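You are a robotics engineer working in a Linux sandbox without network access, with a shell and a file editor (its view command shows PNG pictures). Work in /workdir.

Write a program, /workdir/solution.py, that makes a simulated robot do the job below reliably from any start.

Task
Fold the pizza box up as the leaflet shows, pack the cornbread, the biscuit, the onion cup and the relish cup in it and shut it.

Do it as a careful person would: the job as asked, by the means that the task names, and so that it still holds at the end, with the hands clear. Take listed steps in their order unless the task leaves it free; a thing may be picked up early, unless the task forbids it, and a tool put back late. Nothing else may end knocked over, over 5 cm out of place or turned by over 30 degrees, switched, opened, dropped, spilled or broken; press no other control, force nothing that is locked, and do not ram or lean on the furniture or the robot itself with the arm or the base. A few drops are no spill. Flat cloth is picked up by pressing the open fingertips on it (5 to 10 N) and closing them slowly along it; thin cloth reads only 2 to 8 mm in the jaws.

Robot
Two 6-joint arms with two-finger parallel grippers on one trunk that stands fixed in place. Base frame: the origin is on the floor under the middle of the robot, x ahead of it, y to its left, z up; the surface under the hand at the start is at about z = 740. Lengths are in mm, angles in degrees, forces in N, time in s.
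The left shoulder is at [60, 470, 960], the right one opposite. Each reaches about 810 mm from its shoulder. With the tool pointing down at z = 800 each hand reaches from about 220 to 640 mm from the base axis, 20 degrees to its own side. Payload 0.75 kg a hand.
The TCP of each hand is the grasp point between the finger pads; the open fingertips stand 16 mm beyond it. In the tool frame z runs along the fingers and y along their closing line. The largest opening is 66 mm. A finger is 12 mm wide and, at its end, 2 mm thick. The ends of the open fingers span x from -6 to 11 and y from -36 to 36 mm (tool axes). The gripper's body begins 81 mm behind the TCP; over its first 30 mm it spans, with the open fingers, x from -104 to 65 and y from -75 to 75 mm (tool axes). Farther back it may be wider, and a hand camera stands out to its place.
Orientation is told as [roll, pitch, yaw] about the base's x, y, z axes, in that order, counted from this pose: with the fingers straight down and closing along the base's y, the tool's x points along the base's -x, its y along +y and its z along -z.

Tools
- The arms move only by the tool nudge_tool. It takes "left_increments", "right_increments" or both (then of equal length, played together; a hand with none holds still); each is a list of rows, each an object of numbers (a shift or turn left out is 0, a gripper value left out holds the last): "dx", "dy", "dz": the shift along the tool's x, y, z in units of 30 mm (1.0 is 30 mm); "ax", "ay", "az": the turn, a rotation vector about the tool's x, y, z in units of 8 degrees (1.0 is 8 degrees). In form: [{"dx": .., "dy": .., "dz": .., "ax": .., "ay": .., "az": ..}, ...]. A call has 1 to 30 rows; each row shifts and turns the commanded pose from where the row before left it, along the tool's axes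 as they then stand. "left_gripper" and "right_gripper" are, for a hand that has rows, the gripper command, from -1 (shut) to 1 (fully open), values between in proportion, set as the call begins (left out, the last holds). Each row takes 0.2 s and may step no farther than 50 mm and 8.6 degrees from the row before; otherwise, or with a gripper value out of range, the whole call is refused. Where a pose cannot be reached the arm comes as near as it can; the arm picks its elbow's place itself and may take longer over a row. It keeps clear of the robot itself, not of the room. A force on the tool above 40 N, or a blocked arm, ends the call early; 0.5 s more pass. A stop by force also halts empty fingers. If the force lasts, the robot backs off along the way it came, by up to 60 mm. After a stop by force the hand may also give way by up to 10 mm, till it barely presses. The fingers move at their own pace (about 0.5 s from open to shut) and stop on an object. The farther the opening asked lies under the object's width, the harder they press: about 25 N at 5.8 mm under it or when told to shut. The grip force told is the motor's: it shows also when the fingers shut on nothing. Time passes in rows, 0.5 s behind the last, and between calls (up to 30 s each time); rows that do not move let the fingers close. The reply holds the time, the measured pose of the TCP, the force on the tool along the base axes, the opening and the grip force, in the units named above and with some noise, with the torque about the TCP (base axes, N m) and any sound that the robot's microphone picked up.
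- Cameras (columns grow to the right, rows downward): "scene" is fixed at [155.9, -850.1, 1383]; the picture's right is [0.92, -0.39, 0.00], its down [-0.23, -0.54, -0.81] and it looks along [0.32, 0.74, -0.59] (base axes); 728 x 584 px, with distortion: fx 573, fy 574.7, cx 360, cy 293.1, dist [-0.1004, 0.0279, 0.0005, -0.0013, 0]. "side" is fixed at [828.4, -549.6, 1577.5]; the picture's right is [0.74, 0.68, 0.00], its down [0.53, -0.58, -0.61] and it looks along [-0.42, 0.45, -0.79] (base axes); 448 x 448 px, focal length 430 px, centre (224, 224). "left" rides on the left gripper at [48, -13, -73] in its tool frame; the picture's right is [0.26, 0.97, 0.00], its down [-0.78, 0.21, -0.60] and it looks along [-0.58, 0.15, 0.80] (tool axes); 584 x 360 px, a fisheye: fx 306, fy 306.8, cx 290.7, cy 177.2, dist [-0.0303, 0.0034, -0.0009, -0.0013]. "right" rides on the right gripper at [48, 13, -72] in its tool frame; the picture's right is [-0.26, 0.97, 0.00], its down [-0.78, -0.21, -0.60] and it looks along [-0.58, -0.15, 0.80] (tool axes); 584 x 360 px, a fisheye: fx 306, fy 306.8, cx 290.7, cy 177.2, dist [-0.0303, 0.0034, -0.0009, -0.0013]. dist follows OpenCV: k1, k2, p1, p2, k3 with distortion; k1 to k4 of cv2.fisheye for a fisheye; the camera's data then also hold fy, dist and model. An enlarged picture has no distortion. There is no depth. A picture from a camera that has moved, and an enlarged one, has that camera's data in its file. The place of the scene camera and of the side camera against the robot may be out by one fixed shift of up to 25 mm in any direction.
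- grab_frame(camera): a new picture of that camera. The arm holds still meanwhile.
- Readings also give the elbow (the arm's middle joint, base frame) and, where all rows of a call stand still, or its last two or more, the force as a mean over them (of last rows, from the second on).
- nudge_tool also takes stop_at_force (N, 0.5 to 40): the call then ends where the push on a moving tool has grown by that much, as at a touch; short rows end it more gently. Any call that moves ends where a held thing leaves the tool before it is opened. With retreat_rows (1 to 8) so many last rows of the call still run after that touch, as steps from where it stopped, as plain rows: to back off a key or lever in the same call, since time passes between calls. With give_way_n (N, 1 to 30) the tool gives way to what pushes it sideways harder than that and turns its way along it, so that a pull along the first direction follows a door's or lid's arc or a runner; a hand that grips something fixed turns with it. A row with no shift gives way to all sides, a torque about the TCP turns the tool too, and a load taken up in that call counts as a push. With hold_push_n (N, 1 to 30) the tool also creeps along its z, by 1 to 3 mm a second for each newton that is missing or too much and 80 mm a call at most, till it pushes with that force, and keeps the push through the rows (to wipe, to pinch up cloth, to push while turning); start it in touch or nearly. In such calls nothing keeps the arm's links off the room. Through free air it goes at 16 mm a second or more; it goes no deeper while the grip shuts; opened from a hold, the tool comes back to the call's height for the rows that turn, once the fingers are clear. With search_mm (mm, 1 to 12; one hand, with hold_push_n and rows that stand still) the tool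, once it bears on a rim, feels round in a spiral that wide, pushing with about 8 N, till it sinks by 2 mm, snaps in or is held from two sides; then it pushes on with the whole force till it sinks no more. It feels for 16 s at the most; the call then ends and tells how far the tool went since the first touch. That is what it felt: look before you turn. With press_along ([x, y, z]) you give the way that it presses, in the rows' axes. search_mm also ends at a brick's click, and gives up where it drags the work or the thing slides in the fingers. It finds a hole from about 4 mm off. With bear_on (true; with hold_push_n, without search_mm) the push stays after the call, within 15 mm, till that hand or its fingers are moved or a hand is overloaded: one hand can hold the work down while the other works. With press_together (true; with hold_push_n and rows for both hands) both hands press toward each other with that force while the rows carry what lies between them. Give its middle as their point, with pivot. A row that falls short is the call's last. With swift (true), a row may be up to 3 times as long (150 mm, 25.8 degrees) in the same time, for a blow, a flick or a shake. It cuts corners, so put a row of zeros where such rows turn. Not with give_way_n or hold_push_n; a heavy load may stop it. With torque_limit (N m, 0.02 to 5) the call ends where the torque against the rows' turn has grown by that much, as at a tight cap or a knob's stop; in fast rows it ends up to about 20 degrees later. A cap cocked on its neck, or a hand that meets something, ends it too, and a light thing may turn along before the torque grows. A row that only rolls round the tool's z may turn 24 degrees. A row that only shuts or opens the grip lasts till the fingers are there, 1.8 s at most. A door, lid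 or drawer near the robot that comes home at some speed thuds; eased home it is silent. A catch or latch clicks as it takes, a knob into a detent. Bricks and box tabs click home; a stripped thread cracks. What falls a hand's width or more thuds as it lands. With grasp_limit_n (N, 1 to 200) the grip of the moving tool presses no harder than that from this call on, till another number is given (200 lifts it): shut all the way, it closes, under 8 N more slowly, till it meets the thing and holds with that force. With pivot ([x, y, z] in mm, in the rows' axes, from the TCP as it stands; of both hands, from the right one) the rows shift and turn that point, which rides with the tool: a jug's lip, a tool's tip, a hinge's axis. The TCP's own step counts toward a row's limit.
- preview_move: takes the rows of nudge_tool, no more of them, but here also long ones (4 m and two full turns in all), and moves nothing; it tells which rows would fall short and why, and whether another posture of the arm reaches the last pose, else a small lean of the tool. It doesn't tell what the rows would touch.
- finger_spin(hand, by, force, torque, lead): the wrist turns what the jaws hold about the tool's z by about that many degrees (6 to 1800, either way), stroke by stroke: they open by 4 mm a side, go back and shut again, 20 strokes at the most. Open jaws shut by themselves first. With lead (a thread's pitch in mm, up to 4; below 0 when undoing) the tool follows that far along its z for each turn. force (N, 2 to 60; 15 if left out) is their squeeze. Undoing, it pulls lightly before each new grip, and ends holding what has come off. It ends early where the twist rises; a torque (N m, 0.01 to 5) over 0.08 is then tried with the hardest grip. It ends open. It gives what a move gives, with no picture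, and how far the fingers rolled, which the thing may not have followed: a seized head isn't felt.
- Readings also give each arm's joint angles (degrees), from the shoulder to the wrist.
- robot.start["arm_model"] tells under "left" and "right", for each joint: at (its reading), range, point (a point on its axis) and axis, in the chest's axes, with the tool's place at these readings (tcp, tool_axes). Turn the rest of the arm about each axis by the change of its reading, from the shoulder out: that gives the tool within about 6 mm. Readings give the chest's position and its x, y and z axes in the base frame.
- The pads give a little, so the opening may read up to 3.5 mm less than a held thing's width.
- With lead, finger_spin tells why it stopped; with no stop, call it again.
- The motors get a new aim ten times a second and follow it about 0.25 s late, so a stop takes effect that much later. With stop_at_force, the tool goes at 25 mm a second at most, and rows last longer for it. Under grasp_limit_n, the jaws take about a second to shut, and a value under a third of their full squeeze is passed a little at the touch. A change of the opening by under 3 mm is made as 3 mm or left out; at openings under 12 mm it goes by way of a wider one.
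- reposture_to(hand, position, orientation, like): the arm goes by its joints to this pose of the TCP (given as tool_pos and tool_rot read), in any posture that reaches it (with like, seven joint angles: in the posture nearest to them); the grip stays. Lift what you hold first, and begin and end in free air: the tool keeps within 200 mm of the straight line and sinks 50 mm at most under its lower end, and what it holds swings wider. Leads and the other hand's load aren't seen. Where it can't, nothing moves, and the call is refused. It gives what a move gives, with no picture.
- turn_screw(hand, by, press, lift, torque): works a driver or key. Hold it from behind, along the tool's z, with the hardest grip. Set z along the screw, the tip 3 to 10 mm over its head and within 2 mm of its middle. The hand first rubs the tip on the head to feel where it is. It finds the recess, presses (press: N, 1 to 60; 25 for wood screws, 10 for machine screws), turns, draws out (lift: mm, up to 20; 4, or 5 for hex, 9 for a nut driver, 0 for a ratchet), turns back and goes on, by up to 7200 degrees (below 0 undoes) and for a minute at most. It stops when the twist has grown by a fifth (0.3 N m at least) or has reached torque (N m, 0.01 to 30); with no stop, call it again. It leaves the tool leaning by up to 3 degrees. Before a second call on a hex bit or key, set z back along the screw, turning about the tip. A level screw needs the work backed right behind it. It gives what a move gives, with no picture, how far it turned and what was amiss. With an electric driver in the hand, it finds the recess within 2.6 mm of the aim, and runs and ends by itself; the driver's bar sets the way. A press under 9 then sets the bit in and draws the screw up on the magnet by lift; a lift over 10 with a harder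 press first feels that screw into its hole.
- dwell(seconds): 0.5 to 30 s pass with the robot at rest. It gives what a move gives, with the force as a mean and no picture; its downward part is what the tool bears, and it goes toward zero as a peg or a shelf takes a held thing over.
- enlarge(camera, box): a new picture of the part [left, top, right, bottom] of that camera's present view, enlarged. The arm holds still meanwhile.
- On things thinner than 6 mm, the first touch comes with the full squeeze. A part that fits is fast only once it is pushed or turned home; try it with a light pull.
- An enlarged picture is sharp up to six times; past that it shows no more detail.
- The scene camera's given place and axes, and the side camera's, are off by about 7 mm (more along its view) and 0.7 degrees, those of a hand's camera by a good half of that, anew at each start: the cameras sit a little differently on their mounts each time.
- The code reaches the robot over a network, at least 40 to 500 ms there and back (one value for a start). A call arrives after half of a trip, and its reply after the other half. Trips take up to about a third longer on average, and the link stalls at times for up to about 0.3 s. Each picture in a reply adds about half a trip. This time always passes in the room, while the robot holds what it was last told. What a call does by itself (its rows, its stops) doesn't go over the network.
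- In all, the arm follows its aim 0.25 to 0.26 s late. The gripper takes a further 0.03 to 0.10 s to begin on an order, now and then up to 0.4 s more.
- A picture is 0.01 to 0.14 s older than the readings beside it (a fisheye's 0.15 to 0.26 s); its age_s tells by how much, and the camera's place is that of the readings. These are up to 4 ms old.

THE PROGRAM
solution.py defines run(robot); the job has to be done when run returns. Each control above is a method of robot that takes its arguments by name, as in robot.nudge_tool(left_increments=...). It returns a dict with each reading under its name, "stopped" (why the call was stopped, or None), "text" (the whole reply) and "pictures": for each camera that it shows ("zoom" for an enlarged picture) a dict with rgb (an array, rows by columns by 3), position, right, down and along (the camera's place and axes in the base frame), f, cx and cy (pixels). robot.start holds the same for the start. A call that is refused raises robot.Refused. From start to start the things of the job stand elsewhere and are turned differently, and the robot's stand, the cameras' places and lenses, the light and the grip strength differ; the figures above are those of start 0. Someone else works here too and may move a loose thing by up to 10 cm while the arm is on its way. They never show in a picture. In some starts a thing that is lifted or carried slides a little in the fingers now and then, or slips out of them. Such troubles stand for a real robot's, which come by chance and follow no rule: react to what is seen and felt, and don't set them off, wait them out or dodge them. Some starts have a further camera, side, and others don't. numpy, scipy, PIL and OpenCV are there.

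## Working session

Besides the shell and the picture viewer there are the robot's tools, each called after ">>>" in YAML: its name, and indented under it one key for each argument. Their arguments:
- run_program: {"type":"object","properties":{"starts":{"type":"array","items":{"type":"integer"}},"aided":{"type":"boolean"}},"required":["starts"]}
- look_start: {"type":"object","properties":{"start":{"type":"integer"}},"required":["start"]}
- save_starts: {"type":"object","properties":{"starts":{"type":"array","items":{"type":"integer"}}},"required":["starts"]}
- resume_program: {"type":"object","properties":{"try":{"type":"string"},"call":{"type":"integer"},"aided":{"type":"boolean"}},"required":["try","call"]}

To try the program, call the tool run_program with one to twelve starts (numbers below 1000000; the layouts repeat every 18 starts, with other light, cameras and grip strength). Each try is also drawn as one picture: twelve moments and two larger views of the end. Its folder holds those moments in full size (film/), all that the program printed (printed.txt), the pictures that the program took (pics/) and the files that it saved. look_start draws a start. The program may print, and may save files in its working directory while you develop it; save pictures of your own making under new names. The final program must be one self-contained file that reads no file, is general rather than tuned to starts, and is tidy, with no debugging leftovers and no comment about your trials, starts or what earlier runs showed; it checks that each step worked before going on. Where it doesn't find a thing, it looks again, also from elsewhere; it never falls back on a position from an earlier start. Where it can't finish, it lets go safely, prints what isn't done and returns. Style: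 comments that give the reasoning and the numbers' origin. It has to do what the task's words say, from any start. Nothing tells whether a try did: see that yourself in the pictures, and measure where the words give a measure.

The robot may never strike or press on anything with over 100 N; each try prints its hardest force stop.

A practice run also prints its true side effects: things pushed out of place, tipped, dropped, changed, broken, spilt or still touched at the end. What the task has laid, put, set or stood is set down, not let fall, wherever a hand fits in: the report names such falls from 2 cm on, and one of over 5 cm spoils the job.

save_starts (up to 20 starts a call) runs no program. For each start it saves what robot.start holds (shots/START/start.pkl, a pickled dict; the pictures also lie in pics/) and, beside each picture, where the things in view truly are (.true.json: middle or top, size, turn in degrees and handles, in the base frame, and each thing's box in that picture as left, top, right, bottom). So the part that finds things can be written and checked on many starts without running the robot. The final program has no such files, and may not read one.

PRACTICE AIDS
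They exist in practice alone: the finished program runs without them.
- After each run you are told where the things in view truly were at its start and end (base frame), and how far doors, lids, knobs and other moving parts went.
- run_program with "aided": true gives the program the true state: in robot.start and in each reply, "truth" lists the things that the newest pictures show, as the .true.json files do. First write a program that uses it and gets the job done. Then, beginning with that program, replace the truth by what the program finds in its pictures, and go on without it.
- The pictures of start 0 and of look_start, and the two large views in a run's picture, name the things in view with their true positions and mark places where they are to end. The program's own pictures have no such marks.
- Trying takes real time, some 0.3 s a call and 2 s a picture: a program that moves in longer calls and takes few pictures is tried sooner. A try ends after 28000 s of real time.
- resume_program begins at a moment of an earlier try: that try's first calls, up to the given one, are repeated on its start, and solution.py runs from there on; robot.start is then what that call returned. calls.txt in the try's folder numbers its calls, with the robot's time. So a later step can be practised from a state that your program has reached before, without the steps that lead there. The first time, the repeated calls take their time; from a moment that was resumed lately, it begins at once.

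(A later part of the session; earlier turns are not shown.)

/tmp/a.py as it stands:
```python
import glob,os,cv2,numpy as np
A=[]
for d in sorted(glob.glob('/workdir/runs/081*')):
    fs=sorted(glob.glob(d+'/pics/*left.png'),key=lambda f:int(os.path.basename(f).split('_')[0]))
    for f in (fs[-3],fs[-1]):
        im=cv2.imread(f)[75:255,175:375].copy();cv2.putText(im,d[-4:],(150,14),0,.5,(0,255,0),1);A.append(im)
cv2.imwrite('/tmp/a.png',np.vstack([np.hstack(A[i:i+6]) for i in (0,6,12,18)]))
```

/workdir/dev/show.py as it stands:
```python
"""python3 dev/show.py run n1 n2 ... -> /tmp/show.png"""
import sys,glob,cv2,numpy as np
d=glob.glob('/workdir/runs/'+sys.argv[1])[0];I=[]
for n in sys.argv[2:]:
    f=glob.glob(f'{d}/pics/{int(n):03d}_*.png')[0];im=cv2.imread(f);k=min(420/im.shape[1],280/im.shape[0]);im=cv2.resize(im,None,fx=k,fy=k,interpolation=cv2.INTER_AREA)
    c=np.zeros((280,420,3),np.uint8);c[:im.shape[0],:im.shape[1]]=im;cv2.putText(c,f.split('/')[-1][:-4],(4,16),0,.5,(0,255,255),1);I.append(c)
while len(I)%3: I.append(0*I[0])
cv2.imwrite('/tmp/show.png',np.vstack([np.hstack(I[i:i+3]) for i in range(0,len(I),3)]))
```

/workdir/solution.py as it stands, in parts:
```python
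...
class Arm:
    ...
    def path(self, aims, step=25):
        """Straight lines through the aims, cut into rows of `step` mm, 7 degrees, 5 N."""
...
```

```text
truly, at the start (base frame, mm): pizza box middle [447.0, -79.0, 753.0], turned 179.0 degrees; cornbread middle [336.0, 237.0, 770.0], turned -88.0 degrees; pizza box inside top [447.0, -81.0, 755.0], turned 179.0 degrees; biscuit middle [416.0, 235.0, 769.0], turned 89.0 degrees; onion cup middle [495.0, 234.0, 770.0], turned 89.0 degrees; relish cup middle [574.0, 232.0, 770.0], turned 89.0 degrees; pizza box right side middle [329.0, -76.0, 753.0], turned to 0.0 degrees (shut 90.0, open 0.0); pizza box right front ear middle [332.0, 46.0, 753.0], turned to -0.0 degrees (shut 90.0, open 0.0); black packing board middle [447.0, -101.0, 746.0], turned -91.0 degrees; pizza box front wall middle [450.0, 44.0, 753.0], turned to -0.0 degrees (shut 90.0, open 0.0); pizza box right back ear middle [327.0, -199.0, 753.0], turned to 0.0 degrees (shut 90.0, open 0.0); pizza box wall top middle [450.0, 74.0, 753.0], turned to -0.0 degrees (shut 90.0, open 0.0); pizza box inner wall middle [451.0, 104.0, 753.0], turned to 0.0 degrees (shut 90.0, open 0.0); pizza box back wall middle [445.0, -202.0, 753.0], turned to -0.0 degrees (shut 90.0, open 0.0); sheet pan middle [454.0, 234.0, 757.0], turned -91.0 degrees; pizza box left side middle [565.0, -81.0, 753.0], turned to 0.0 degrees (shut 90.0, open 0.0)
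truly, at the end (base frame, mm): pizza box wall top middle [378.0, 36.0, 806.0], turned to 94.8 degrees (shut 90.0, open 0.0); pizza box front wall middle [378.0, 39.0, 780.0], turned to 89.5 degrees (shut 90.0, open 0.0); sheet pan middle [454.0, 235.0, 757.0], turned -91.0 degrees; pizza box inner wall middle [378.0, 32.0, 780.0], turned to 84.4 degrees (shut 90.0, open 0.0); pizza box lid flap middle [378.0, 27.0, 782.0], turned to 86.6 degrees (shut 90.0, open 0.0); pizza box lid middle [378.0, -65.0, 805.0], turned to 93.2 degrees (shut 90.0, open 0.0); pizza box right lid wing middle [291.0, -62.0, 784.0], turned to 89.0 degrees (shut 90.0, open 0.0); pizza box right side middle [287.0, -58.0, 780.0], turned to 89.8 degrees (shut 90.0, open 0.0); pizza box left side middle [470.0, -58.0, 780.0], turned to 89.8 degrees (shut 90.0, open 0.0); pizza box back wall middle [378.0, -156.0, 780.0], turned to 87.7 degrees (shut 90.0, open 0.0); black packing board middle [447.0, -100.0, 746.0], turned -91.0 degrees
truly, parts that move: pizza box right side turns from 90 (shut) to 0 (open) degrees: 0 at the start, 0 to 137.9 on the way, 89.8 at the end; pizza box right front ear turns from 90 (shut) to 0 (open) degrees: -0 at the start, -4.9 to 146.8 on the way, 89.6 at the end; pizza box front wall turns from 90 (shut) to 0 (open) degrees: -0 at the start, -7.4 to 90.4 on the way, 89.5 at the end; pizza box right back ear turns from 90 (shut) to 0 (open) degrees: 0 at the start, -5 to 150.7 on the way, 89.1 at the end; pizza box wall top turns from 90 (shut) to 0 (open) degrees: -0 at the start, -0.2 to 95 on the way, 94.8 at the end; pizza box inner wall turns from 90 (shut) to 0 (open) degrees: 0 at the start, 0 to 109.4 on the way, 84.4 at the end; pizza box back wall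 turns from 90 (shut) to 0 (open) degrees: -0 at the start, -0 to 87.7 on the way, 87.7 at the end; pizza box left side turns from 90 (shut) to 0 (open) degrees: 0 at the start, 0 to 138.5 on the way, 89.8 at the end
The box is folded, packed and shut.

start 54011: the program ran to its end; ended at 1475 s after 730 calls; force stops 0; side effects: none; picture: runs/081_start54011/film.png
truly, at the start (base frame, mm): pizza box middle [494.0, -31.0, 753.0], turned 179.0 degrees; cornbread middle [381.0, 284.0, 770.0], turned -88.0 degrees; pizza box inside top [494.0, -33.0, 755.0], turned 179.0 degrees; biscuit middle [461.0, 283.0, 769.0], turned 89.0 degrees; onion cup middle [540.0, 281.0, 770.0], turned 89.0 degrees; relish cup middle [619.0, 280.0, 770.0], turned 89.0 degrees; pizza box right side middle [376.0, -29.0, 753.0], turned to 0.0 degrees (shut 90.0, open 0.0); pizza box right front ear middle [378.0, 93.0, 753.0], turned to -0.0 degrees (shut 90.0, open 0.0); pizza box right back ear middle [374.0, -152.0, 753.0], turned to 0.0 degrees (shut 90.0, open 0.0); black packing board middle [493.0, -53.0, 746.0], turned -91.0 degrees; pizza box front wall middle [496.0, 92.0, 753.0], turned to -0.0 degrees (shut 90.0, open 0.0); pizza box back wall middle [492.0, -155.0, 753.0], turned to -0.0 degrees (shut 90.0, open 0.0); pizza box wall top middle [496.0, 122.0, 753.0], turned to -0.0 degrees (shut 90.0, open 0.0); pizza box inner wall middle [497.0, 151.0, 753.0], turned to 0.0 degrees (shut 90.0, open 0.0); pizza box right lid wing middle [382.0, -274.0, 753.0], turned to 0.0 degrees (shut 90.0, open 0.0); pizza box left side middle [612.0, -33.0, 753.0], turned to 0.0 degrees (shut 90.0, open 0.0)
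truly, at the end (base frame, mm): pizza box wall top middle [383.0, 39.0, 806.0], turned to 94.8 degrees (shut 90.0, open 0.0); pizza box front wall middle [383.0, 43.0, 780.0], turned to 89.5 degrees (shut 90.0, open 0.0); pizza box inner wall middle [383.0, 35.0, 780.0], turned to 84.4 degrees (shut 90.0, open 0.0); sheet pan middle [498.0, 282.0, 757.0], turned -91.0 degrees; pizza box lid middle [381.0, -61.0, 803.0], turned to 94.2 degrees (shut 90.0, open 0.0); pizza box right side middle [290.0, -53.0, 780.0], turned to 89.8 degrees (shut 90.0, open 0.0); pizza box right lid wing middle [295.0, -57.0, 782.0], turned to 92.5 degrees (shut 90.0, open 0.0); pizza box left side middle [473.0, -56.0, 780.0], turned to 89.8 degrees (shut 90.0, open 0.0); black packing board middle [493.0, -53.0, 746.0], turned -91.0 degrees; pizza box back wall middle [380.0, -152.0, 780.0], turned to 87.8 degrees (shut 90.0, open 0.0)
truly, parts that move: pizza box right side turns from 90 (shut) to 0 (open) degrees: 0 at the start, -0.1 to 137 on the way, 89.8 at the end; pizza box right front ear turns from 90 (shut) to 0 (open) degrees: -0 at the start, -3.5 to 145.9 on the way, 89.6 at the end; pizza box right back ear turns from 90 (shut) to 0 (open) degrees: 0 at the start, -3.8 to 150.6 on the way, 89.1 at the end; pizza box front wall turns from 90 (shut) to 0 (open) degrees: -0 at the start, -7.3 to 90.4 on the way, 89.5 at the end; pizza box back wall turns from 90 (shut) to 0 (open) degrees: -0 at the start, -0 to 87.8 on the way, 87.8 at the end; pizza box wall top turns from 90 (shut) to 0 (open) degrees: -0 at the start, -0.1 to 94.9 on the way, 94.8 at the end; pizza box inner wall turns from 90 (shut) to 0 (open) degrees: 0 at the start, 0 to 109.1 on the way, 84.4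 at the end; pizza box right lid wing turns from 90 (shut) to 0 (open) degrees: 0 at the start, 0 to 157.4 on the way, 92.5 at the end
The box is folded, packed and shut.

start 54015: the program ran to its end; ended at 1283 s after 753 calls; force stops 0; side effects: none; picture: runs/081_start54015/film.png
truly, at the start (base frame, mm): pizza box middle [448.0, -87.0, 753.0], turned 179.0 degrees; cornbread middle [340.0, 233.0, 774.0], turned -83.0 degrees; pizza box inside top [448.0, -89.0, 755.0], turned 179.0 degrees; biscuit middle [417.0, 227.0, 769.0], turned 89.0 degrees; onion cup middle [493.0, 226.0, 770.0], turned 92.0 degrees; relish cup middle [543.0, 232.0, 770.0], turned 69.0 degrees; pizza box right side middle [329.0, -84.0, 753.0], turned to -0.0 degrees (shut 90.0, open 0.0); pizza box right front ear middle [332.0, 38.0, 753.0], turned to 0.0 degrees (shut 90.0, open 0.0); pizza box right back ear middle [327.0, -207.0, 753.0], turned to 0.0 degrees (shut 90.0, open 0.0); black packing board middle [447.0, -109.0, 746.0], turned -91.0 degrees; pizza box front wall middle [450.0, 36.0, 753.0], turned to 0.0 degrees (shut 90.0, open 0.0); sheet pan middle [435.0, 245.0, 757.0], turned 75.0 degrees; pizza box wall top middle [451.0, 66.0, 753.0], turned to 0.0 degrees (shut 90.0, open 0.0); pizza box inner wall middle [452.0, 96.0, 753.0], turned to 0.0 degrees (shut 90.0, open 0.0); pizza box back wall middle [445.0, -210.0, 753.0], turned to -0.0 degrees (shut 90.0, open 0.0); pizza box right lid wing middle [334.0, -329.0, 753.0], turned to 0.0 degrees (shut 90.0, open 0.0)
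truly, at the end (base frame, mm): pizza box wall top middle [380.0, 42.0, 806.0], turned to 94.8 degrees (shut 90.0, open 0.0); sheet pan middle [434.0, 245.0, 757.0], turned 75.0 degrees; pizza box front wall middle [380.0, 45.0, 780.0], turned to 89.5 degrees (shut 90.0, open 0.0); pizza box lid flap middle [380.0, 34.0, 783.0], turned to 87.0 degrees (shut 90.0, open 0.0); pizza box inner wall middle [380.0, 38.0, 780.0], turned to 84.4 degrees (shut 90.0, open 0.0); pizza box lid middle [379.0, -59.0, 806.0], turned to 92.8 degrees (shut 90.0, open 0.0); pizza box right lid wing middle [295.0, -55.0, 785.0], turned to 97.3 degrees (shut 90.0, open 0.0); pizza box right side middle [288.0, -51.0, 780.0], turned to 89.8 degrees (shut 90.0, open 0.0); pizza box left side middle [471.0, -52.0, 780.0], turned to 89.8 degrees (shut 90.0, open 0.0); pizza box back wall middle [379.0, -149.0, 780.0], turned to 87.7 degrees (shut 90.0, open 0.0); black packing board middle [447.0, -108.0, 746.0], turned -91.0 degrees
truly, parts that move: pizza box right side turns from 90 (shut) to 0 (open) degrees: -0 at the start, -0 to 137.8 on the way, 89.8 at the end; pizza box right front ear turns from 90 (shut) to 0 (open) degrees: 0 at the start, -4.7 to 146.6 on the way, 89.6 at the end; pizza box right back ear turns from 90 (shut) to 0 (open) degrees: 0 at the start, -4.9 to 151.1 on the way, 89.5 at the end; pizza box front wall turns from 90 (shut) to 0 (open) degrees: 0 at the start, -7.7 to 90.4 on the way, 89.5 at the end; pizza box wall top turns from 90 (shut) to 0 (open) degrees: 0 at the start, -0.1 to 95 on the way, 94.8 at the end; pizza box inner wall turns from 90 (shut) to 0 (open) degrees: 0 at the start, 0 to 109.2 on the way, 84.4 at the end; pizza box back wall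 turns from 90 (shut) to 0 (open) degrees: -0 at the start, -0 to 90.5 on the way, 87.7 at the end; pizza box right lid wing turns from 90 (shut) to 0 (open) degrees: 0 at the start, 0 to 163.8 on the way, 97.3 at the end
The box is folded, packed and shut.

start 54019: the program ran to its end; ended at 1396 s after 733 calls; force stops 0; side effects: none; picture: runs/081_start54019/film.png
truly, at the start (base frame, mm): pizza box middle [438.0, -76.0, 753.0], turned 180.0 degrees; cornbread middle [323.0, 237.0, 776.0], turned -88.0 degrees; pizza box inside top [438.0, -78.0, 755.0], turned 180.0 degrees; biscuit middle [397.0, 241.0, 769.0], turned 91.0 degrees; onion cup middle [481.0, 237.0, 766.0], turned 90.0 degrees; relish cup middle [560.0, 236.0, 766.0], turned 90.0 degrees; pizza box right side middle [319.0, -75.0, 753.0], turned to 0.0 degrees (shut 90.0, open 0.0); pizza box right front ear middle [321.0, 47.0, 753.0], turned to -0.0 degrees (shut 90.0, open 0.0); black packing board middle [437.0, -98.0, 746.0], turned -90.0 degrees; pizza box front wall middle [439.0, 47.0, 753.0], turned to 0.0 degrees (shut 90.0, open 0.0); pizza box right back ear middle [319.0, -198.0, 753.0], turned to 0.0 degrees (shut 90.0, open 0.0); pizza box wall top middle [439.0, 77.0, 754.0], turned to 0.0 degrees (shut 90.0, open 0.0); pizza box back wall middle [437.0, -200.0, 753.0], turned to 0.0 degrees (shut 90.0, open 0.0); pizza box inner wall middle [439.0, 106.0, 754.0], turned to 0.0 degrees (shut 90.0, open 0.0); pizza box left side middle [556.0, -77.0, 753.0], turned to 0.0 degrees (shut 90.0, open 0.0); pizza box left front ear middle [557.0, 45.0, 753.0], turned to -0.0 degrees (shut 90.0, open 0.0)
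truly, at the end (base frame, mm): pizza box wall top middle [381.0, 43.0, 806.0], turned to 94.8 degrees (shut 90.0, open 0.0); pizza box front wall middle [381.0, 46.0, 780.0], turned to 89.5 degrees (shut 90.0, open 0.0); pizza box inner wall middle [381.0, 39.0, 780.0], turned to 84.4 degrees (shut 90.0, open 0.0); pizza box lid flap middle [381.0, 34.0, 779.0], turned to 85.7 degrees (shut 90.0, open 0.0); sheet pan middle [442.0, 334.0, 756.0], turned 141.0 degrees; pizza box lid middle [381.0, -58.0, 804.0], turned to 94.0 degrees (shut 90.0, open 0.0); pizza box right side middle [290.0, -51.0, 780.0], turned to 89.8 degrees (shut 90.0, open 0.0); pizza box right lid wing middle [294.0, -55.0, 783.0], turned to 89.7 degrees (shut 90.0, open 0.0); pizza box left lid wing middle [467.0, -55.0, 783.0], turned to 94.4 degrees (shut 90.0, open 0.0); pizza box left side middle [473.0, -51.0, 780.0], turned to 89.8 degrees (shut 90.0, open 0.0); pizza box back wall middle [382.0, -149.0, 780.0], turned to 87.7 degrees (shut 90.0, open 0.0); black packing board middle [437.0, -98.0, 746.0], turned -90.0 degrees
truly, parts that move: pizza box right side turns from 90 (shut) to 0 (open) degrees: 0 at the start, 0 to 137.4 on the way, 89.8 at the end; pizza box right front ear turns from 90 (shut) to 0 (open) degrees: -0 at the start, -4.1 to 146.6 on the way, 89.6 at the end; pizza box front wall turns from 90 (shut) to 0 (open) degrees: 0 at the start, -6.2 to 90.4 on the way, 89.5 at the end; pizza box right back ear turns from 90 (shut) to 0 (open) degrees: 0 at the start, -4.3 to 150.1 on the way, 89.5 at the end; pizza box wall top turns from 90 (shut) to 0 (open) degrees: 0 at the start, -0.1 to 95 on the way, 94.8 at the end; pizza box back wall turns from 90 (shut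) to 0 (open) degrees: 0 at the start, 0 to 87.7 on the way, 87.7 at the end; pizza box inner wall turns from 90 (shut) to 0 (open) degrees: 0 at the start, 0 to 110.6 on the way, 84.4 at the end; pizza box left side turns from 90 (shut) to 0 (open) degrees: 0 at the start, 0 to 138.2 on the way, 89.8 at the end
The box is folded, packed and shut.

start 54021: the program ran to its end; ended at 1411 s after 781 calls; force stops 0; side effects: none; picture: runs/081_start54021/film.png
truly, at the start (base frame, mm): pizza box middle [449.0, -138.0, 753.0], turned 180.0 degrees; cornbread middle [328.0, 174.0, 772.0], turned -86.0 degrees; pizza box inside top [449.0, -140.0, 755.0], turned 180.0 degrees; biscuit middle [409.0, 179.0, 775.0], turned 88.0 degrees; onion cup middle [491.0, 175.0, 766.0], turned 90.0 degrees; relish cup middle [570.0, 175.0, 766.0], turned 90.0 degrees; pizza box right side middle [331.0, -138.0, 753.0], turned to 0.0 degrees (shut 90.0, open 0.0); pizza box right front ear middle [332.0, -15.0, 753.0], turned to -0.0 degrees (shut 90.0, open 0.0); pizza box front wall middle [450.0, -15.0, 753.0], turned to 0.0 degrees (shut 90.0, open 0.0); pizza box wall top middle [450.0, 15.0, 754.0], turned to 0.0 degrees (shut 90.0, open 0.0); black packing board middle [449.0, -160.0, 746.0], turned -90.0 degrees; pizza box inner wall middle [450.0, 44.0, 754.0], turned to 0.0 degrees (shut 90.0, open 0.0); pizza box right back ear middle [331.0, -260.0, 753.0], turned to 0.0 degrees (shut 90.0, open 0.0); pizza box back wall middle [449.0, -261.0, 753.0], turned to 0.0 degrees (shut 90.0, open 0.0); pizza box left side middle [568.0, -138.0, 753.0], turned to 0.0 degrees (shut 90.0, open 0.0); pizza box left front ear middle [568.0, -16.0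, 753.0], turned to -0.0 degrees (shut 90.0, open 0.0)
truly, at the end (base frame, mm): pizza box wall top middle [379.0, 45.0, 806.0], turned to 94.8 degrees (shut 90.0, open 0.0); pizza box front wall middle [379.0, 48.0, 780.0], turned to 89.5 degrees (shut 90.0, open 0.0); pizza box inner wall middle [379.0, 41.0, 780.0], turned to 84.4 degrees (shut 90.0, open 0.0); pizza box lid flap middle [379.0, 36.0, 780.0], turned to 86.0 degrees (shut 90.0, open 0.0); sheet pan middle [487.0, 273.0, 756.0], turned 117.0 degrees; pizza box lid middle [378.0, -56.0, 804.0], turned to 93.8 degrees (shut 90.0, open 0.0); pizza box right side middle [287.0, -48.0, 780.0], turned to 89.8 degrees (shut 90.0, open 0.0); pizza box left lid wing middle [464.0, -53.0, 783.0], turned to 94.5 degrees (shut 90.0, open 0.0); pizza box left side middle [470.0, -49.0, 780.0], turned to 89.8 degrees (shut 90.0, open 0.0); pizza box back wall middle [378.0, -146.0, 780.0], turned to 87.7 degrees (shut 90.0, open 0.0); black packing board middle [449.0, -159.0, 746.0], turned -90.0 degrees
truly, parts that move: pizza box right side turns from 90 (shut) to 0 (open) degrees: 0 at the start, 0 to 137.5 on the way, 89.8 at the end; pizza box right front ear turns from 90 (shut) to 0 (open) degrees: -0 at the start, -4.3 to 145.3 on the way, 89.6 at the end; pizza box front wall turns from 90 (shut) to 0 (open) degrees: 0 at the start, -5.9 to 90.4 on the way, 89.5 at the end; pizza box wall top turns from 90 (shut) to 0 (open) degrees: 0 at the start, -0.3 to 95 on the way, 94.8 at the end; pizza box inner wall turns from 90 (shut) to 0 (open) degrees: 0 at the start, 0 to 109.4 on the way, 84.4 at the end; pizza box right back ear turns from 90 (shut) to 0 (open) degrees: 0 at the start, -4.4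 to 150.5 on the way, 89.5 at the end; pizza box back wall turns from 90 (shut) to 0 (open) degrees: 0 at the start, 0 to 90.3 on the way, 87.7 at the end; pizza box left side turns from 90 (shut) to 0 (open) degrees: 0 at the start, 0 to 138.2 on the way, 89.8 at the end
Trouble (pack the relish cup): the relish cup is not where it was
The box is folded, packed and shut.

start 54027: the program ran to its end; ended at 1396 s after 758 calls; force stops 0; side effects: none; picture: runs/081_start54027/film.png
truly, at the start (base frame, mm): pizza box middle [450.0, -177.0, 753.0], turned -176.0 degrees; cornbread middle [368.0, 124.0, 766.0], turned -86.0 degrees; pizza box inside top [450.0, -179.0, 755.0], turned -176.0 degrees; biscuit middle [448.0, 126.0, 765.0], turned 91.0 degrees; onion cup middle [520.0, 153.0, 773.0], turned 80.0 degrees; relish cup middle [595.0, 132.0, 770.0], turned 80.0 degrees; pizza box right side middle [332.0, -185.0, 753.0], turned to -0.0 degrees (shut 90.0, open 0.0); pizza box right front ear middle [324.0, -62.0, 753.0], turned to -0.0 degrees (shut 90.0, open 0.0); pizza box right back ear middle [340.0, -307.0, 753.0], turned to 0.0 degrees (shut 90.0, open 0.0); pizza box front wall middle [442.0, -54.0, 753.0], turned to -0.0 degrees (shut 90.0, open 0.0); pizza box wall top middle [440.0, -24.0, 753.0], turned to -0.0 degrees (shut 90.0, open 0.0); black packing board middle [495.0, -208.0, 746.0], turned -89.0 degrees; pizza box back wall middle [458.0, -300.0, 753.0], turned to -0.0 degrees (shut 90.0, open 0.0); pizza box inner wall middle [438.0, 5.0, 753.0], turned to 0.0 degrees (shut 90.0, open 0.0); pizza box left side middle [568.0, -169.0, 753.0], turned to 0.0 degrees (shut 90.0, open 0.0); pizza box left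 front ear middle [559.0, -47.0, 753.0], turned to -0.0 degrees (shut 90.0, open 0.0)
truly, at the end (base frame, mm): pizza box wall top middle [379.0, 40.0, 806.0], turned to 94.8 degrees (shut 90.0, open 0.0); pizza box front wall middle [379.0, 44.0, 780.0], turned to 89.5 degrees (shut 90.0, open 0.0); pizza box inner wall middle [379.0, 37.0, 780.0], turned to 84.4 degrees (shut 90.0, open 0.0); pizza box lid flap middle [380.0, 32.0, 781.0], turned to 86.4 degrees (shut 90.0, open 0.0); sheet pan middle [516.0, 191.0, 757.0], turned -111.0 degrees; pizza box lid middle [381.0, -60.0, 805.0], turned to 93.4 degrees (shut 90.0, open 0.0); pizza box right lid wing middle [295.0, -58.0, 784.0], turned to 95.3 degrees (shut 90.0, open 0.0); pizza box right side middle [289.0, -54.0, 780.0], turned to 89.8 degrees (shut 90.0, open 0.0); pizza box left lid wing middle [466.0, -56.0, 784.0], turned to 94.3 degrees (shut 90.0, open 0.0); pizza box left side middle [472.0, -52.0, 780.0], turned to 89.8 degrees (shut 90.0, open 0.0); pizza box back wall middle [382.0, -151.0, 780.0], turned to 87.7 degrees (shut 90.0, open 0.0); black packing board middle [494.0, -208.0, 746.0], turned -89.0 degrees
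truly, parts that move: pizza box right side turns from 90 (shut) to 0 (open) degrees: -0 at the start, -0.1 to 137.7 on the way, 89.8 at the end; pizza box right front ear turns from 90 (shut) to 0 (open) degrees: -0 at the start, -4.5 to 145.6 on the way, 89.6 at the end; pizza box right back ear turns from 90 (shut) to 0 (open) degrees: 0 at the start, -4.6 to 150.5 on the way, 89 at the end; pizza box front wall turns from 90 (shut) to 0 (open) degrees: -0 at the start, -8.3 to 90.4 on the way, 89.5 at the end; pizza box wall top turns from 90 (shut) to 0 (open) degrees: -0 at the start, -0.2 to 94.9 on the way, 94.8 at the end; pizza box back wall turns from 90 (shut) to 0 (open) degrees: -0 at the start, -0 to 88.7 on the way, 87.7 at the end; pizza box inner wall turns from 90 (shut) to 0 (open) degrees: 0 at the start, 0 to 109.8 on the way, 84.4 at the end; pizza box left side turns from 90 (shut) to 0 (open) degrees: 0 at the start, 0 to 138.7 on the way, 89.8 at the end
The box is folded, packed and shut.

start 54030: the program ran to its end; ended at 1282 s after 754 calls; force stops 0; side effects: none; picture: runs/081_start54030/film.png
truly, at the start (base frame, mm): pizza box middle [408.0, -102.0, 754.0], turned 180.0 degrees; cornbread middle [305.0, 183.0, 774.0], turned -78.0 degrees; pizza box inside top [408.0, -104.0, 755.0], turned 180.0 degrees; biscuit middle [379.0, 199.0, 769.0], turned 102.0 degrees; onion cup middle [452.0, 222.0, 773.0], turned 101.0 degrees; relish cup middle [528.0, 209.0, 766.0], turned 89.0 degrees; sheet pan middle [434.0, 251.0, 757.0], turned -65.0 degrees; pizza box right side middle [289.0, -102.0, 754.0], turned to -0.0 degrees (shut 90.0, open 0.0); pizza box inner wall middle [408.0, 81.0, 753.0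], turned to 0.0 degrees (shut 90.0, open 0.0); pizza box right front ear middle [290.0, 21.0, 754.0], turned to -0.0 degrees (shut 90.0, open 0.0); pizza box wall top middle [408.0, 51.0, 754.0], turned to 0.0 degrees (shut 90.0, open 0.0); pizza box right back ear middle [289.0, -224.0, 753.0], turned to 0.0 degrees (shut 90.0, open 0.0); black packing board middle [408.0, -124.0, 746.0], turned -90.0 degrees; pizza box front wall middle [408.0, 21.0, 754.0], turned to -0.0 degrees (shut 90.0, open 0.0); pizza box back wall middle [407.0, -225.0, 753.0], turned to 0.0 degrees (shut 90.0, open 0.0); pizza box left front ear middle [526.0, 20.0, 754.0], turned to -0.0 degrees (shut 90.0, open 0.0)
truly, at the end (base frame, mm): pizza box wall top middle [376.0, 38.0, 806.0], turned to 94.8 degrees (shut 90.0, open 0.0); pizza box front wall middle [376.0, 42.0, 780.0], turned to 89.5 degrees (shut 90.0, open 0.0); sheet pan middle [433.0, 252.0, 757.0], turned -65.0 degrees; pizza box inner wall middle [376.0, 35.0, 780.0], turned to 84.4 degrees (shut 90.0, open 0.0); pizza box lid flap middle [376.0, 30.0, 782.0], turned to 86.7 degrees (shut 90.0, open 0.0); pizza box lid middle [377.0, -62.0, 805.0], turned to 93.0 degrees (shut 90.0, open 0.0); pizza box right side middle [285.0, -55.0, 780.0], turned to 89.8 degrees (shut 90.0, open 0.0); pizza box left lid wing middle [463.0, -59.0, 784.0], turned to 91.6 degrees (shut 90.0, open 0.0); pizza box left side middle [468.0, -55.0, 780.0], turned to 89.8 degrees (shut 90.0, open 0.0); pizza box back wall middle [377.0, -153.0, 780.0], turned to 87.7 degrees (shut 90.0, open 0.0); black packing board middle [407.0, -123.0, 746.0], turned -90.0 degrees
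truly, parts that move: pizza box right side turns from 90 (shut) to 0 (open) degrees: -0 at the start, -0 to 137.2 on the way, 89.8 at the end; pizza box inner wall turns from 90 (shut) to 0 (open) degrees: 0 at the start, 0 to 109.8 on the way, 84.4 at the end; pizza box right front ear turns from 90 (shut) to 0 (open) degrees: -0 at the start, -3.8 to 145.9 on the way, 89.6 at the end; pizza box wall top turns from 90 (shut) to 0 (open) degrees: 0 at the start, -0.2 to 95.1 on the way, 94.8 at the end; pizza box right back ear turns from 90 (shut) to 0 (open) degrees: 0 at the start, -3.9 to 149.9 on the way, 88.6 at the end; pizza box front wall turns from 90 (shut) to 0 (open) degrees: -0 at the start, -6 to 90.4 on the way, 89.5 at the end; pizza box back wall turns from 90 (shut) to 0 (open) degrees: 0 at the start, 0 to 89.8 on the way, 87.7 at the end; pizza box left front ear turns from 90 (shut) to 0 (open) degrees: -0 at the start, -5 to 145.6 on the way, 89.6 at the end
The box is folded, packed and shut.

start 54032: the program ran to its end; ended at 1323 s after 764 calls; force stops 0; side effects: none; picture: runs/081_start54032/film.png
truly, at the start (base frame, mm): pizza box middle [441.0, -165.0, 753.0], turned 179.0 degrees; cornbread middle [328.0, 150.0, 766.0], turned -88.0 degrees; pizza box inside top [441.0, -167.0, 755.0], turned 179.0 degrees; biscuit middle [408.0, 149.0, 765.0], turned 89.0 degrees; onion cup middle [487.0, 168.0, 770.0], turned 89.0 degrees; relish cup middle [565.0, 165.0, 770.0], turned 89.0 degrees; sheet pan middle [460.0, 214.0, 757.0], turned 50.0 degrees; pizza box inner wall middle [444.0, 18.0, 753.0], turned to 0.0 degrees (shut 90.0, open 0.0); pizza box wall top middle [443.0, -12.0, 753.0], turned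 to -0.0 degrees (shut 90.0, open 0.0); pizza box right front ear middle [325.0, -40.0, 753.0], turned to -0.0 degrees (shut 90.0, open 0.0); pizza box front wall middle [443.0, -42.0, 753.0], turned to -0.0 degrees (shut 90.0, open 0.0); pizza box right side middle [323.0, -163.0, 753.0], turned to 0.0 degrees (shut 90.0, open 0.0); pizza box left front ear middle [561.0, -44.0, 753.0], turned to -0.0 degrees (shut 90.0, open 0.0); pizza box right back ear middle [321.0, -285.0, 753.0], turned to 0.0 degrees (shut 90.0, open 0.0); black packing board middle [441.0, -187.0, 746.0], turned -91.0 degrees; pizza box back wall middle [439.0, -288.0, 753.0], turned to -0.0 degrees (shut 90.0, open 0.0)
truly, at the end (base frame, mm): pizza box wall top middle [385.0, 36.0, 806.0], turned to 93.8 degrees (shut 90.0, open 0.0); pizza box front wall middle [385.0, 39.0, 780.0], turned to 89.5 degrees (shut 90.0, open 0.0); sheet pan middle [459.0, 216.0, 757.0], turned 50.0 degrees; pizza box lid flap middle [385.0, 28.0, 784.0], turned to 87.2 degrees (shut 90.0, open 0.0); pizza box inner wall middle [385.0, 32.0, 780.0], turned to 85.4 degrees (shut 90.0, open 0.0); pizza box lid middle [385.0, -65.0, 806.0], turned to 92.5 degrees (shut 90.0, open 0.0); pizza box right lid wing middle [300.0, -61.0, 785.0], turned to 95.7 degrees (shut 90.0, open 0.0); pizza box right side middle [293.0, -58.0, 780.0], turned to 89.8 degrees (shut 90.0, open 0.0); pizza box left lid wing middle [470.0, -61.0, 785.0], turned to 94.7 degrees (shut 90.0, open 0.0); pizza box left side middle [476.0, -58.0, 780.0], turned to 89.8 degrees (shut 90.0, open 0.0); pizza box back wall middle [385.0, -155.0, 780.0], turned to 87.6 degrees (shut 90.0, open 0.0); black packing board middle [440.0, -186.0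, 746.0], turned -91.0 degrees
truly, parts that move: pizza box inner wall turns from 90 (shut) to 0 (open) degrees: 0 at the start, 0 to 108.4 on the way, 85.4 at the end; pizza box wall top turns from 90 (shut) to 0 (open) degrees: -0 at the start, -0.2 to 95.1 on the way, 93.8 at the end; pizza box right front ear turns from 90 (shut) to 0 (open) degrees: -0 at the start, -4.8 to 145.4 on the way, 89.6 at the end; pizza box front wall turns from 90 (shut) to 0 (open) degrees: -0 at the start, -8.2 to 90.5 on the way, 89.5 at the end; pizza box right side turns from 90 (shut) to 0 (open) degrees: 0 at the start, 0 to 137.9 on the way, 89.8 at the end; pizza box left front ear turns from 90 (shut) to 0 (open) degrees: -0 at the start, -5.8 to 146.3 on the way, 89.6 at the end; pizza box right back ear turns from 90 (shut) to 0 (open) degrees: 0 at the start, -4.9 to 150.7 on the way, 89.5 at the end; pizza box back wall turns from 90 (shut) to 0 (open) degrees: -0 at the start, -0.5 to 90.4 on the way, 87.6 at the end
The box is folded, packed and shut.

start 54035: the program ran to its end; ended at 1280 s after 757 calls; force stops 0; side effects: none; picture: runs/081_start54035/film.png
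truly, at the start (base frame, mm): pizza box middle [439.0, -195.0, 753.0], turned -180.0 degrees; cornbread middle [319.0, 116.0, 766.0], turned -88.0 degrees; pizza box inside top [439.0, -197.0, 755.0], turned -180.0 degrees; biscuit middle [399.0, 137.0, 775.0], turned 90.0 degrees; onion cup middle [483.0, 163.0, 770.0], turned 83.0 degrees; relish cup middle [550.0, 136.0, 773.0], turned 84.0 degrees; sheet pan middle [418.0, 188.0, 757.0], turned 79.0 degrees; pizza box right side middle [321.0, -196.0, 753.0], turned to 0.0 degrees (shut 90.0, open 0.0); pizza box right front ear middle [321.0, -73.0, 753.0], turned to -0.0 degrees (shut 90.0, open 0.0); pizza box front wall middle [439.0, -72.0, 753.0], turned to -0.0 degrees (shut 90.0, open 0.0); pizza box inner wall middle [438.0, -13.0, 753.0], turned to 0.0 degrees (shut 90.0, open 0.0); black packing board middle [440.0, -217.0, 746.0], turned -90.0 degrees; pizza box wall top middle [438.0, -42.0, 753.0], turned to 0.0 degrees (shut 90.0, open 0.0); pizza box right back ear middle [322.0, -318.0, 753.0], turned to 0.0 degrees (shut 90.0, open 0.0); pizza box back wall middle [440.0, -318.0, 753.0], turned to 0.0 degrees (shut 90.0, open 0.0); pizza box left side middle [558.0, -194.0, 753.0], turned to 0.0 degrees (shut 90.0, open 0.0)
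truly, at the end (base frame, mm): pizza box wall top middle [380.0, 33.0, 806.0], turned to 94.8 degrees (shut 90.0, open 0.0); sheet pan middle [417.0, 188.0, 757.0], turned 79.0 degrees; pizza box front wall middle [380.0, 36.0, 780.0], turned to 89.5 degrees (shut 90.0, open 0.0); pizza box inner wall middle [380.0, 29.0, 780.0], turned to 84.4 degrees (shut 90.0, open 0.0); pizza box lid flap middle [380.0, 25.0, 780.0], turned to 86.0 degrees (shut 90.0, open 0.0); pizza box lid middle [383.0, -68.0, 804.0], turned to 93.8 degrees (shut 90.0, open 0.0); pizza box right lid wing middle [297.0, -67.0, 783.0], turned to 94.0 degrees (shut 90.0, open 0.0); pizza box right side middle [291.0, -63.0, 780.0], turned to 89.8 degrees (shut 90.0, open 0.0); pizza box left lid wing middle [468.0, -62.0, 783.0], turned to 95.5 degrees (shut 90.0, open 0.0); pizza box left side middle [474.0, -58.0, 780.0], turned to 89.8 degrees (shut 90.0, open 0.0); black packing board middle [439.0, -216.0, 746.0], turned -90.0 degrees; pizza box back wall middle [385.0, -158.0, 780.0], turned to 87.7 degrees (shut 90.0, open 0.0)
truly, parts that move: pizza box right side turns from 90 (shut) to 0 (open) degrees: 0 at the start, 0 to 137.9 on the way, 89.8 at the end; pizza box right front ear turns from 90 (shut) to 0 (open) degrees: -0 at the start, -4.8 to 147.2 on the way, 89.6 at the end; pizza box front wall turns from 90 (shut) to 0 (open) degrees: -0 at the start, -7.3 to 90.4 on the way, 89.5 at the end; pizza box inner wall turns from 90 (shut) to 0 (open) degrees: 0 at the start, 0 to 109.4 on the way, 84.4 at the end; pizza box wall top turns from 90 (shut) to 0 (open) degrees: 0 at the start, -0.1 to 94.9 on the way, 94.8 at the end; pizza box right back ear turns from 90 (shut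) to 0 (open) degrees: 0 at the start, -4.9 to 150.5 on the way, 89.5 at the end; pizza box back wall turns from 90 (shut) to 0 (open) degrees: 0 at the start, 0 to 88.7 on the way, 87.7 at the end; pizza box left side turns from 90 (shut) to 0 (open) degrees: 0 at the start, 0 to 138.8 on the way, 89.8 at the end
The box is folded, packed and shut.
```

```bash
cd /workdir
sed -i 's/080/081/' /tmp/a.py; python3 /tmp/a.py
python3 - <<'E'
import glob,os,cv2,numpy as np
A=[]
for d in sorted(glob.glob('/workdir/runs/08[01]*')):
    fs=sorted(glob.glob(d+'/pics/*left.png'),key=lambda f:int(os.path.basename(f).split('_')[0]))
    im=cv2.imread(fs[-4])[0:220,130:430];im=cv2.resize(im,(210,154),interpolation=cv2.INTER_AREA);cv2.putText(im,d[-5:],(2,148),0,.5,(0,255,0),1);A.append(im)
cv2.imwrite('/tmp/b.png',np.vstack([np.hstack(A[i:i+6]) for i in (0,6,12,18)]))
E
N=$(ls runs/081_start54021/pics | grep left.png | sort -n | tail -15 | head -12 | awk -F_ '{printf "%s ",$1}'); python3 dev/show.py 081_start54021 $N
cmp solution.py keep/solution_v3.py && echo v3; grep -n -i -E "truth|open\(|pickle|debug|trial|start [0-9]|imwrite|TODO" solution.py; grep -n "^import\|^from" solution.py
```

```text
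v3
747:        def merit(trial):
748:            met, outline = self.agreement(views, trial, reach)
749:            return (met - np.where(outline, 0.5, 0.4)).sum() - norm(trial.values - box.values) / 30
10:from collections import namedtuple
11:from contextlib import suppress
12:from functools import partial
14:import cv2
15:import numpy as np
16:from scipy.spatial.transform import Rotation
```

View /tmp/a.png

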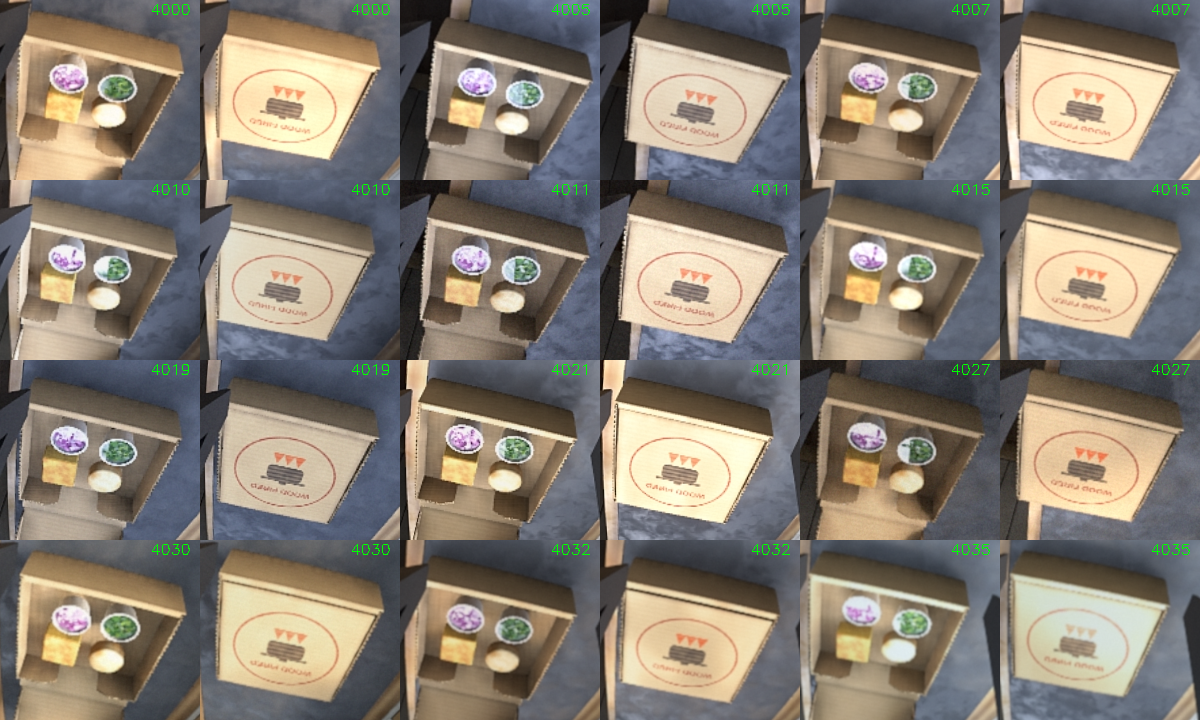

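View /tmp/b.png

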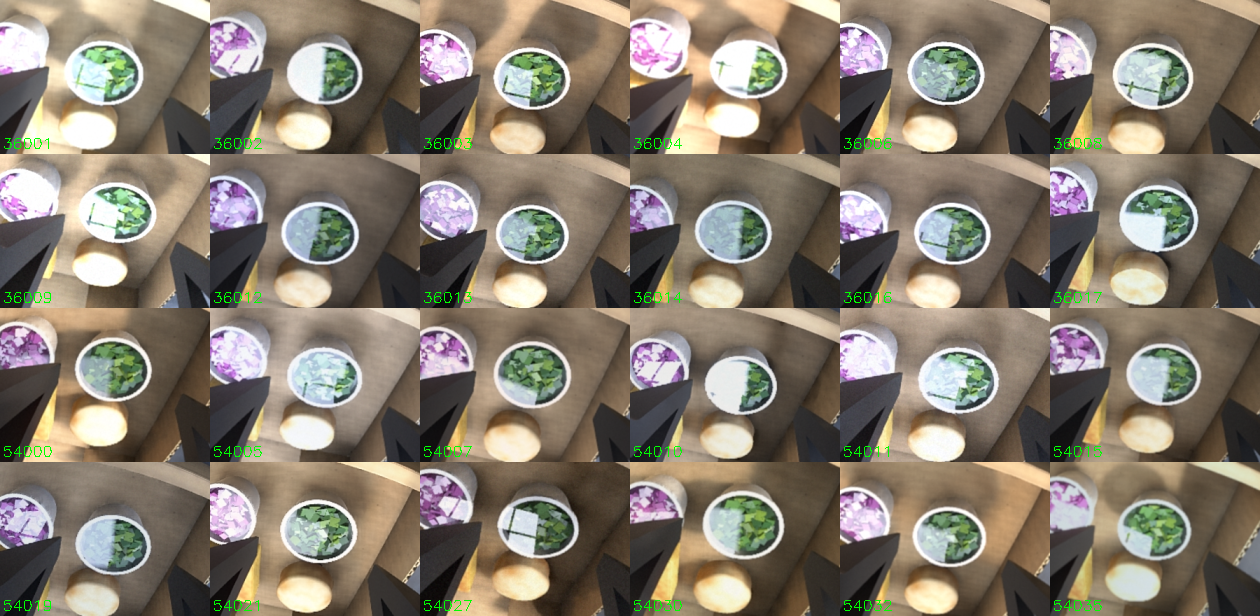

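View /tmp/show.png

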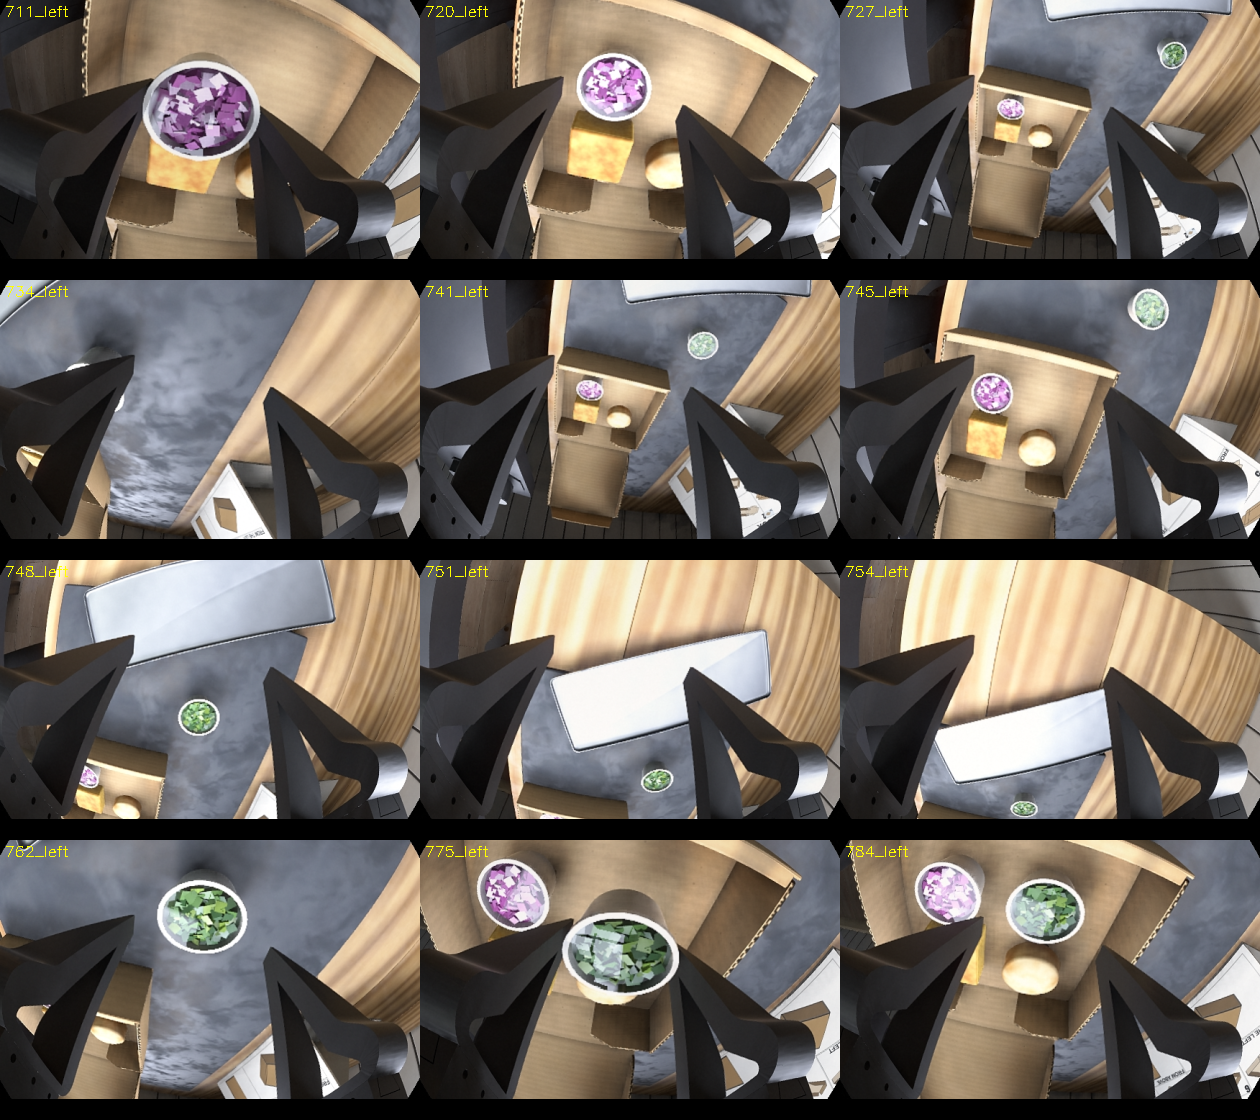

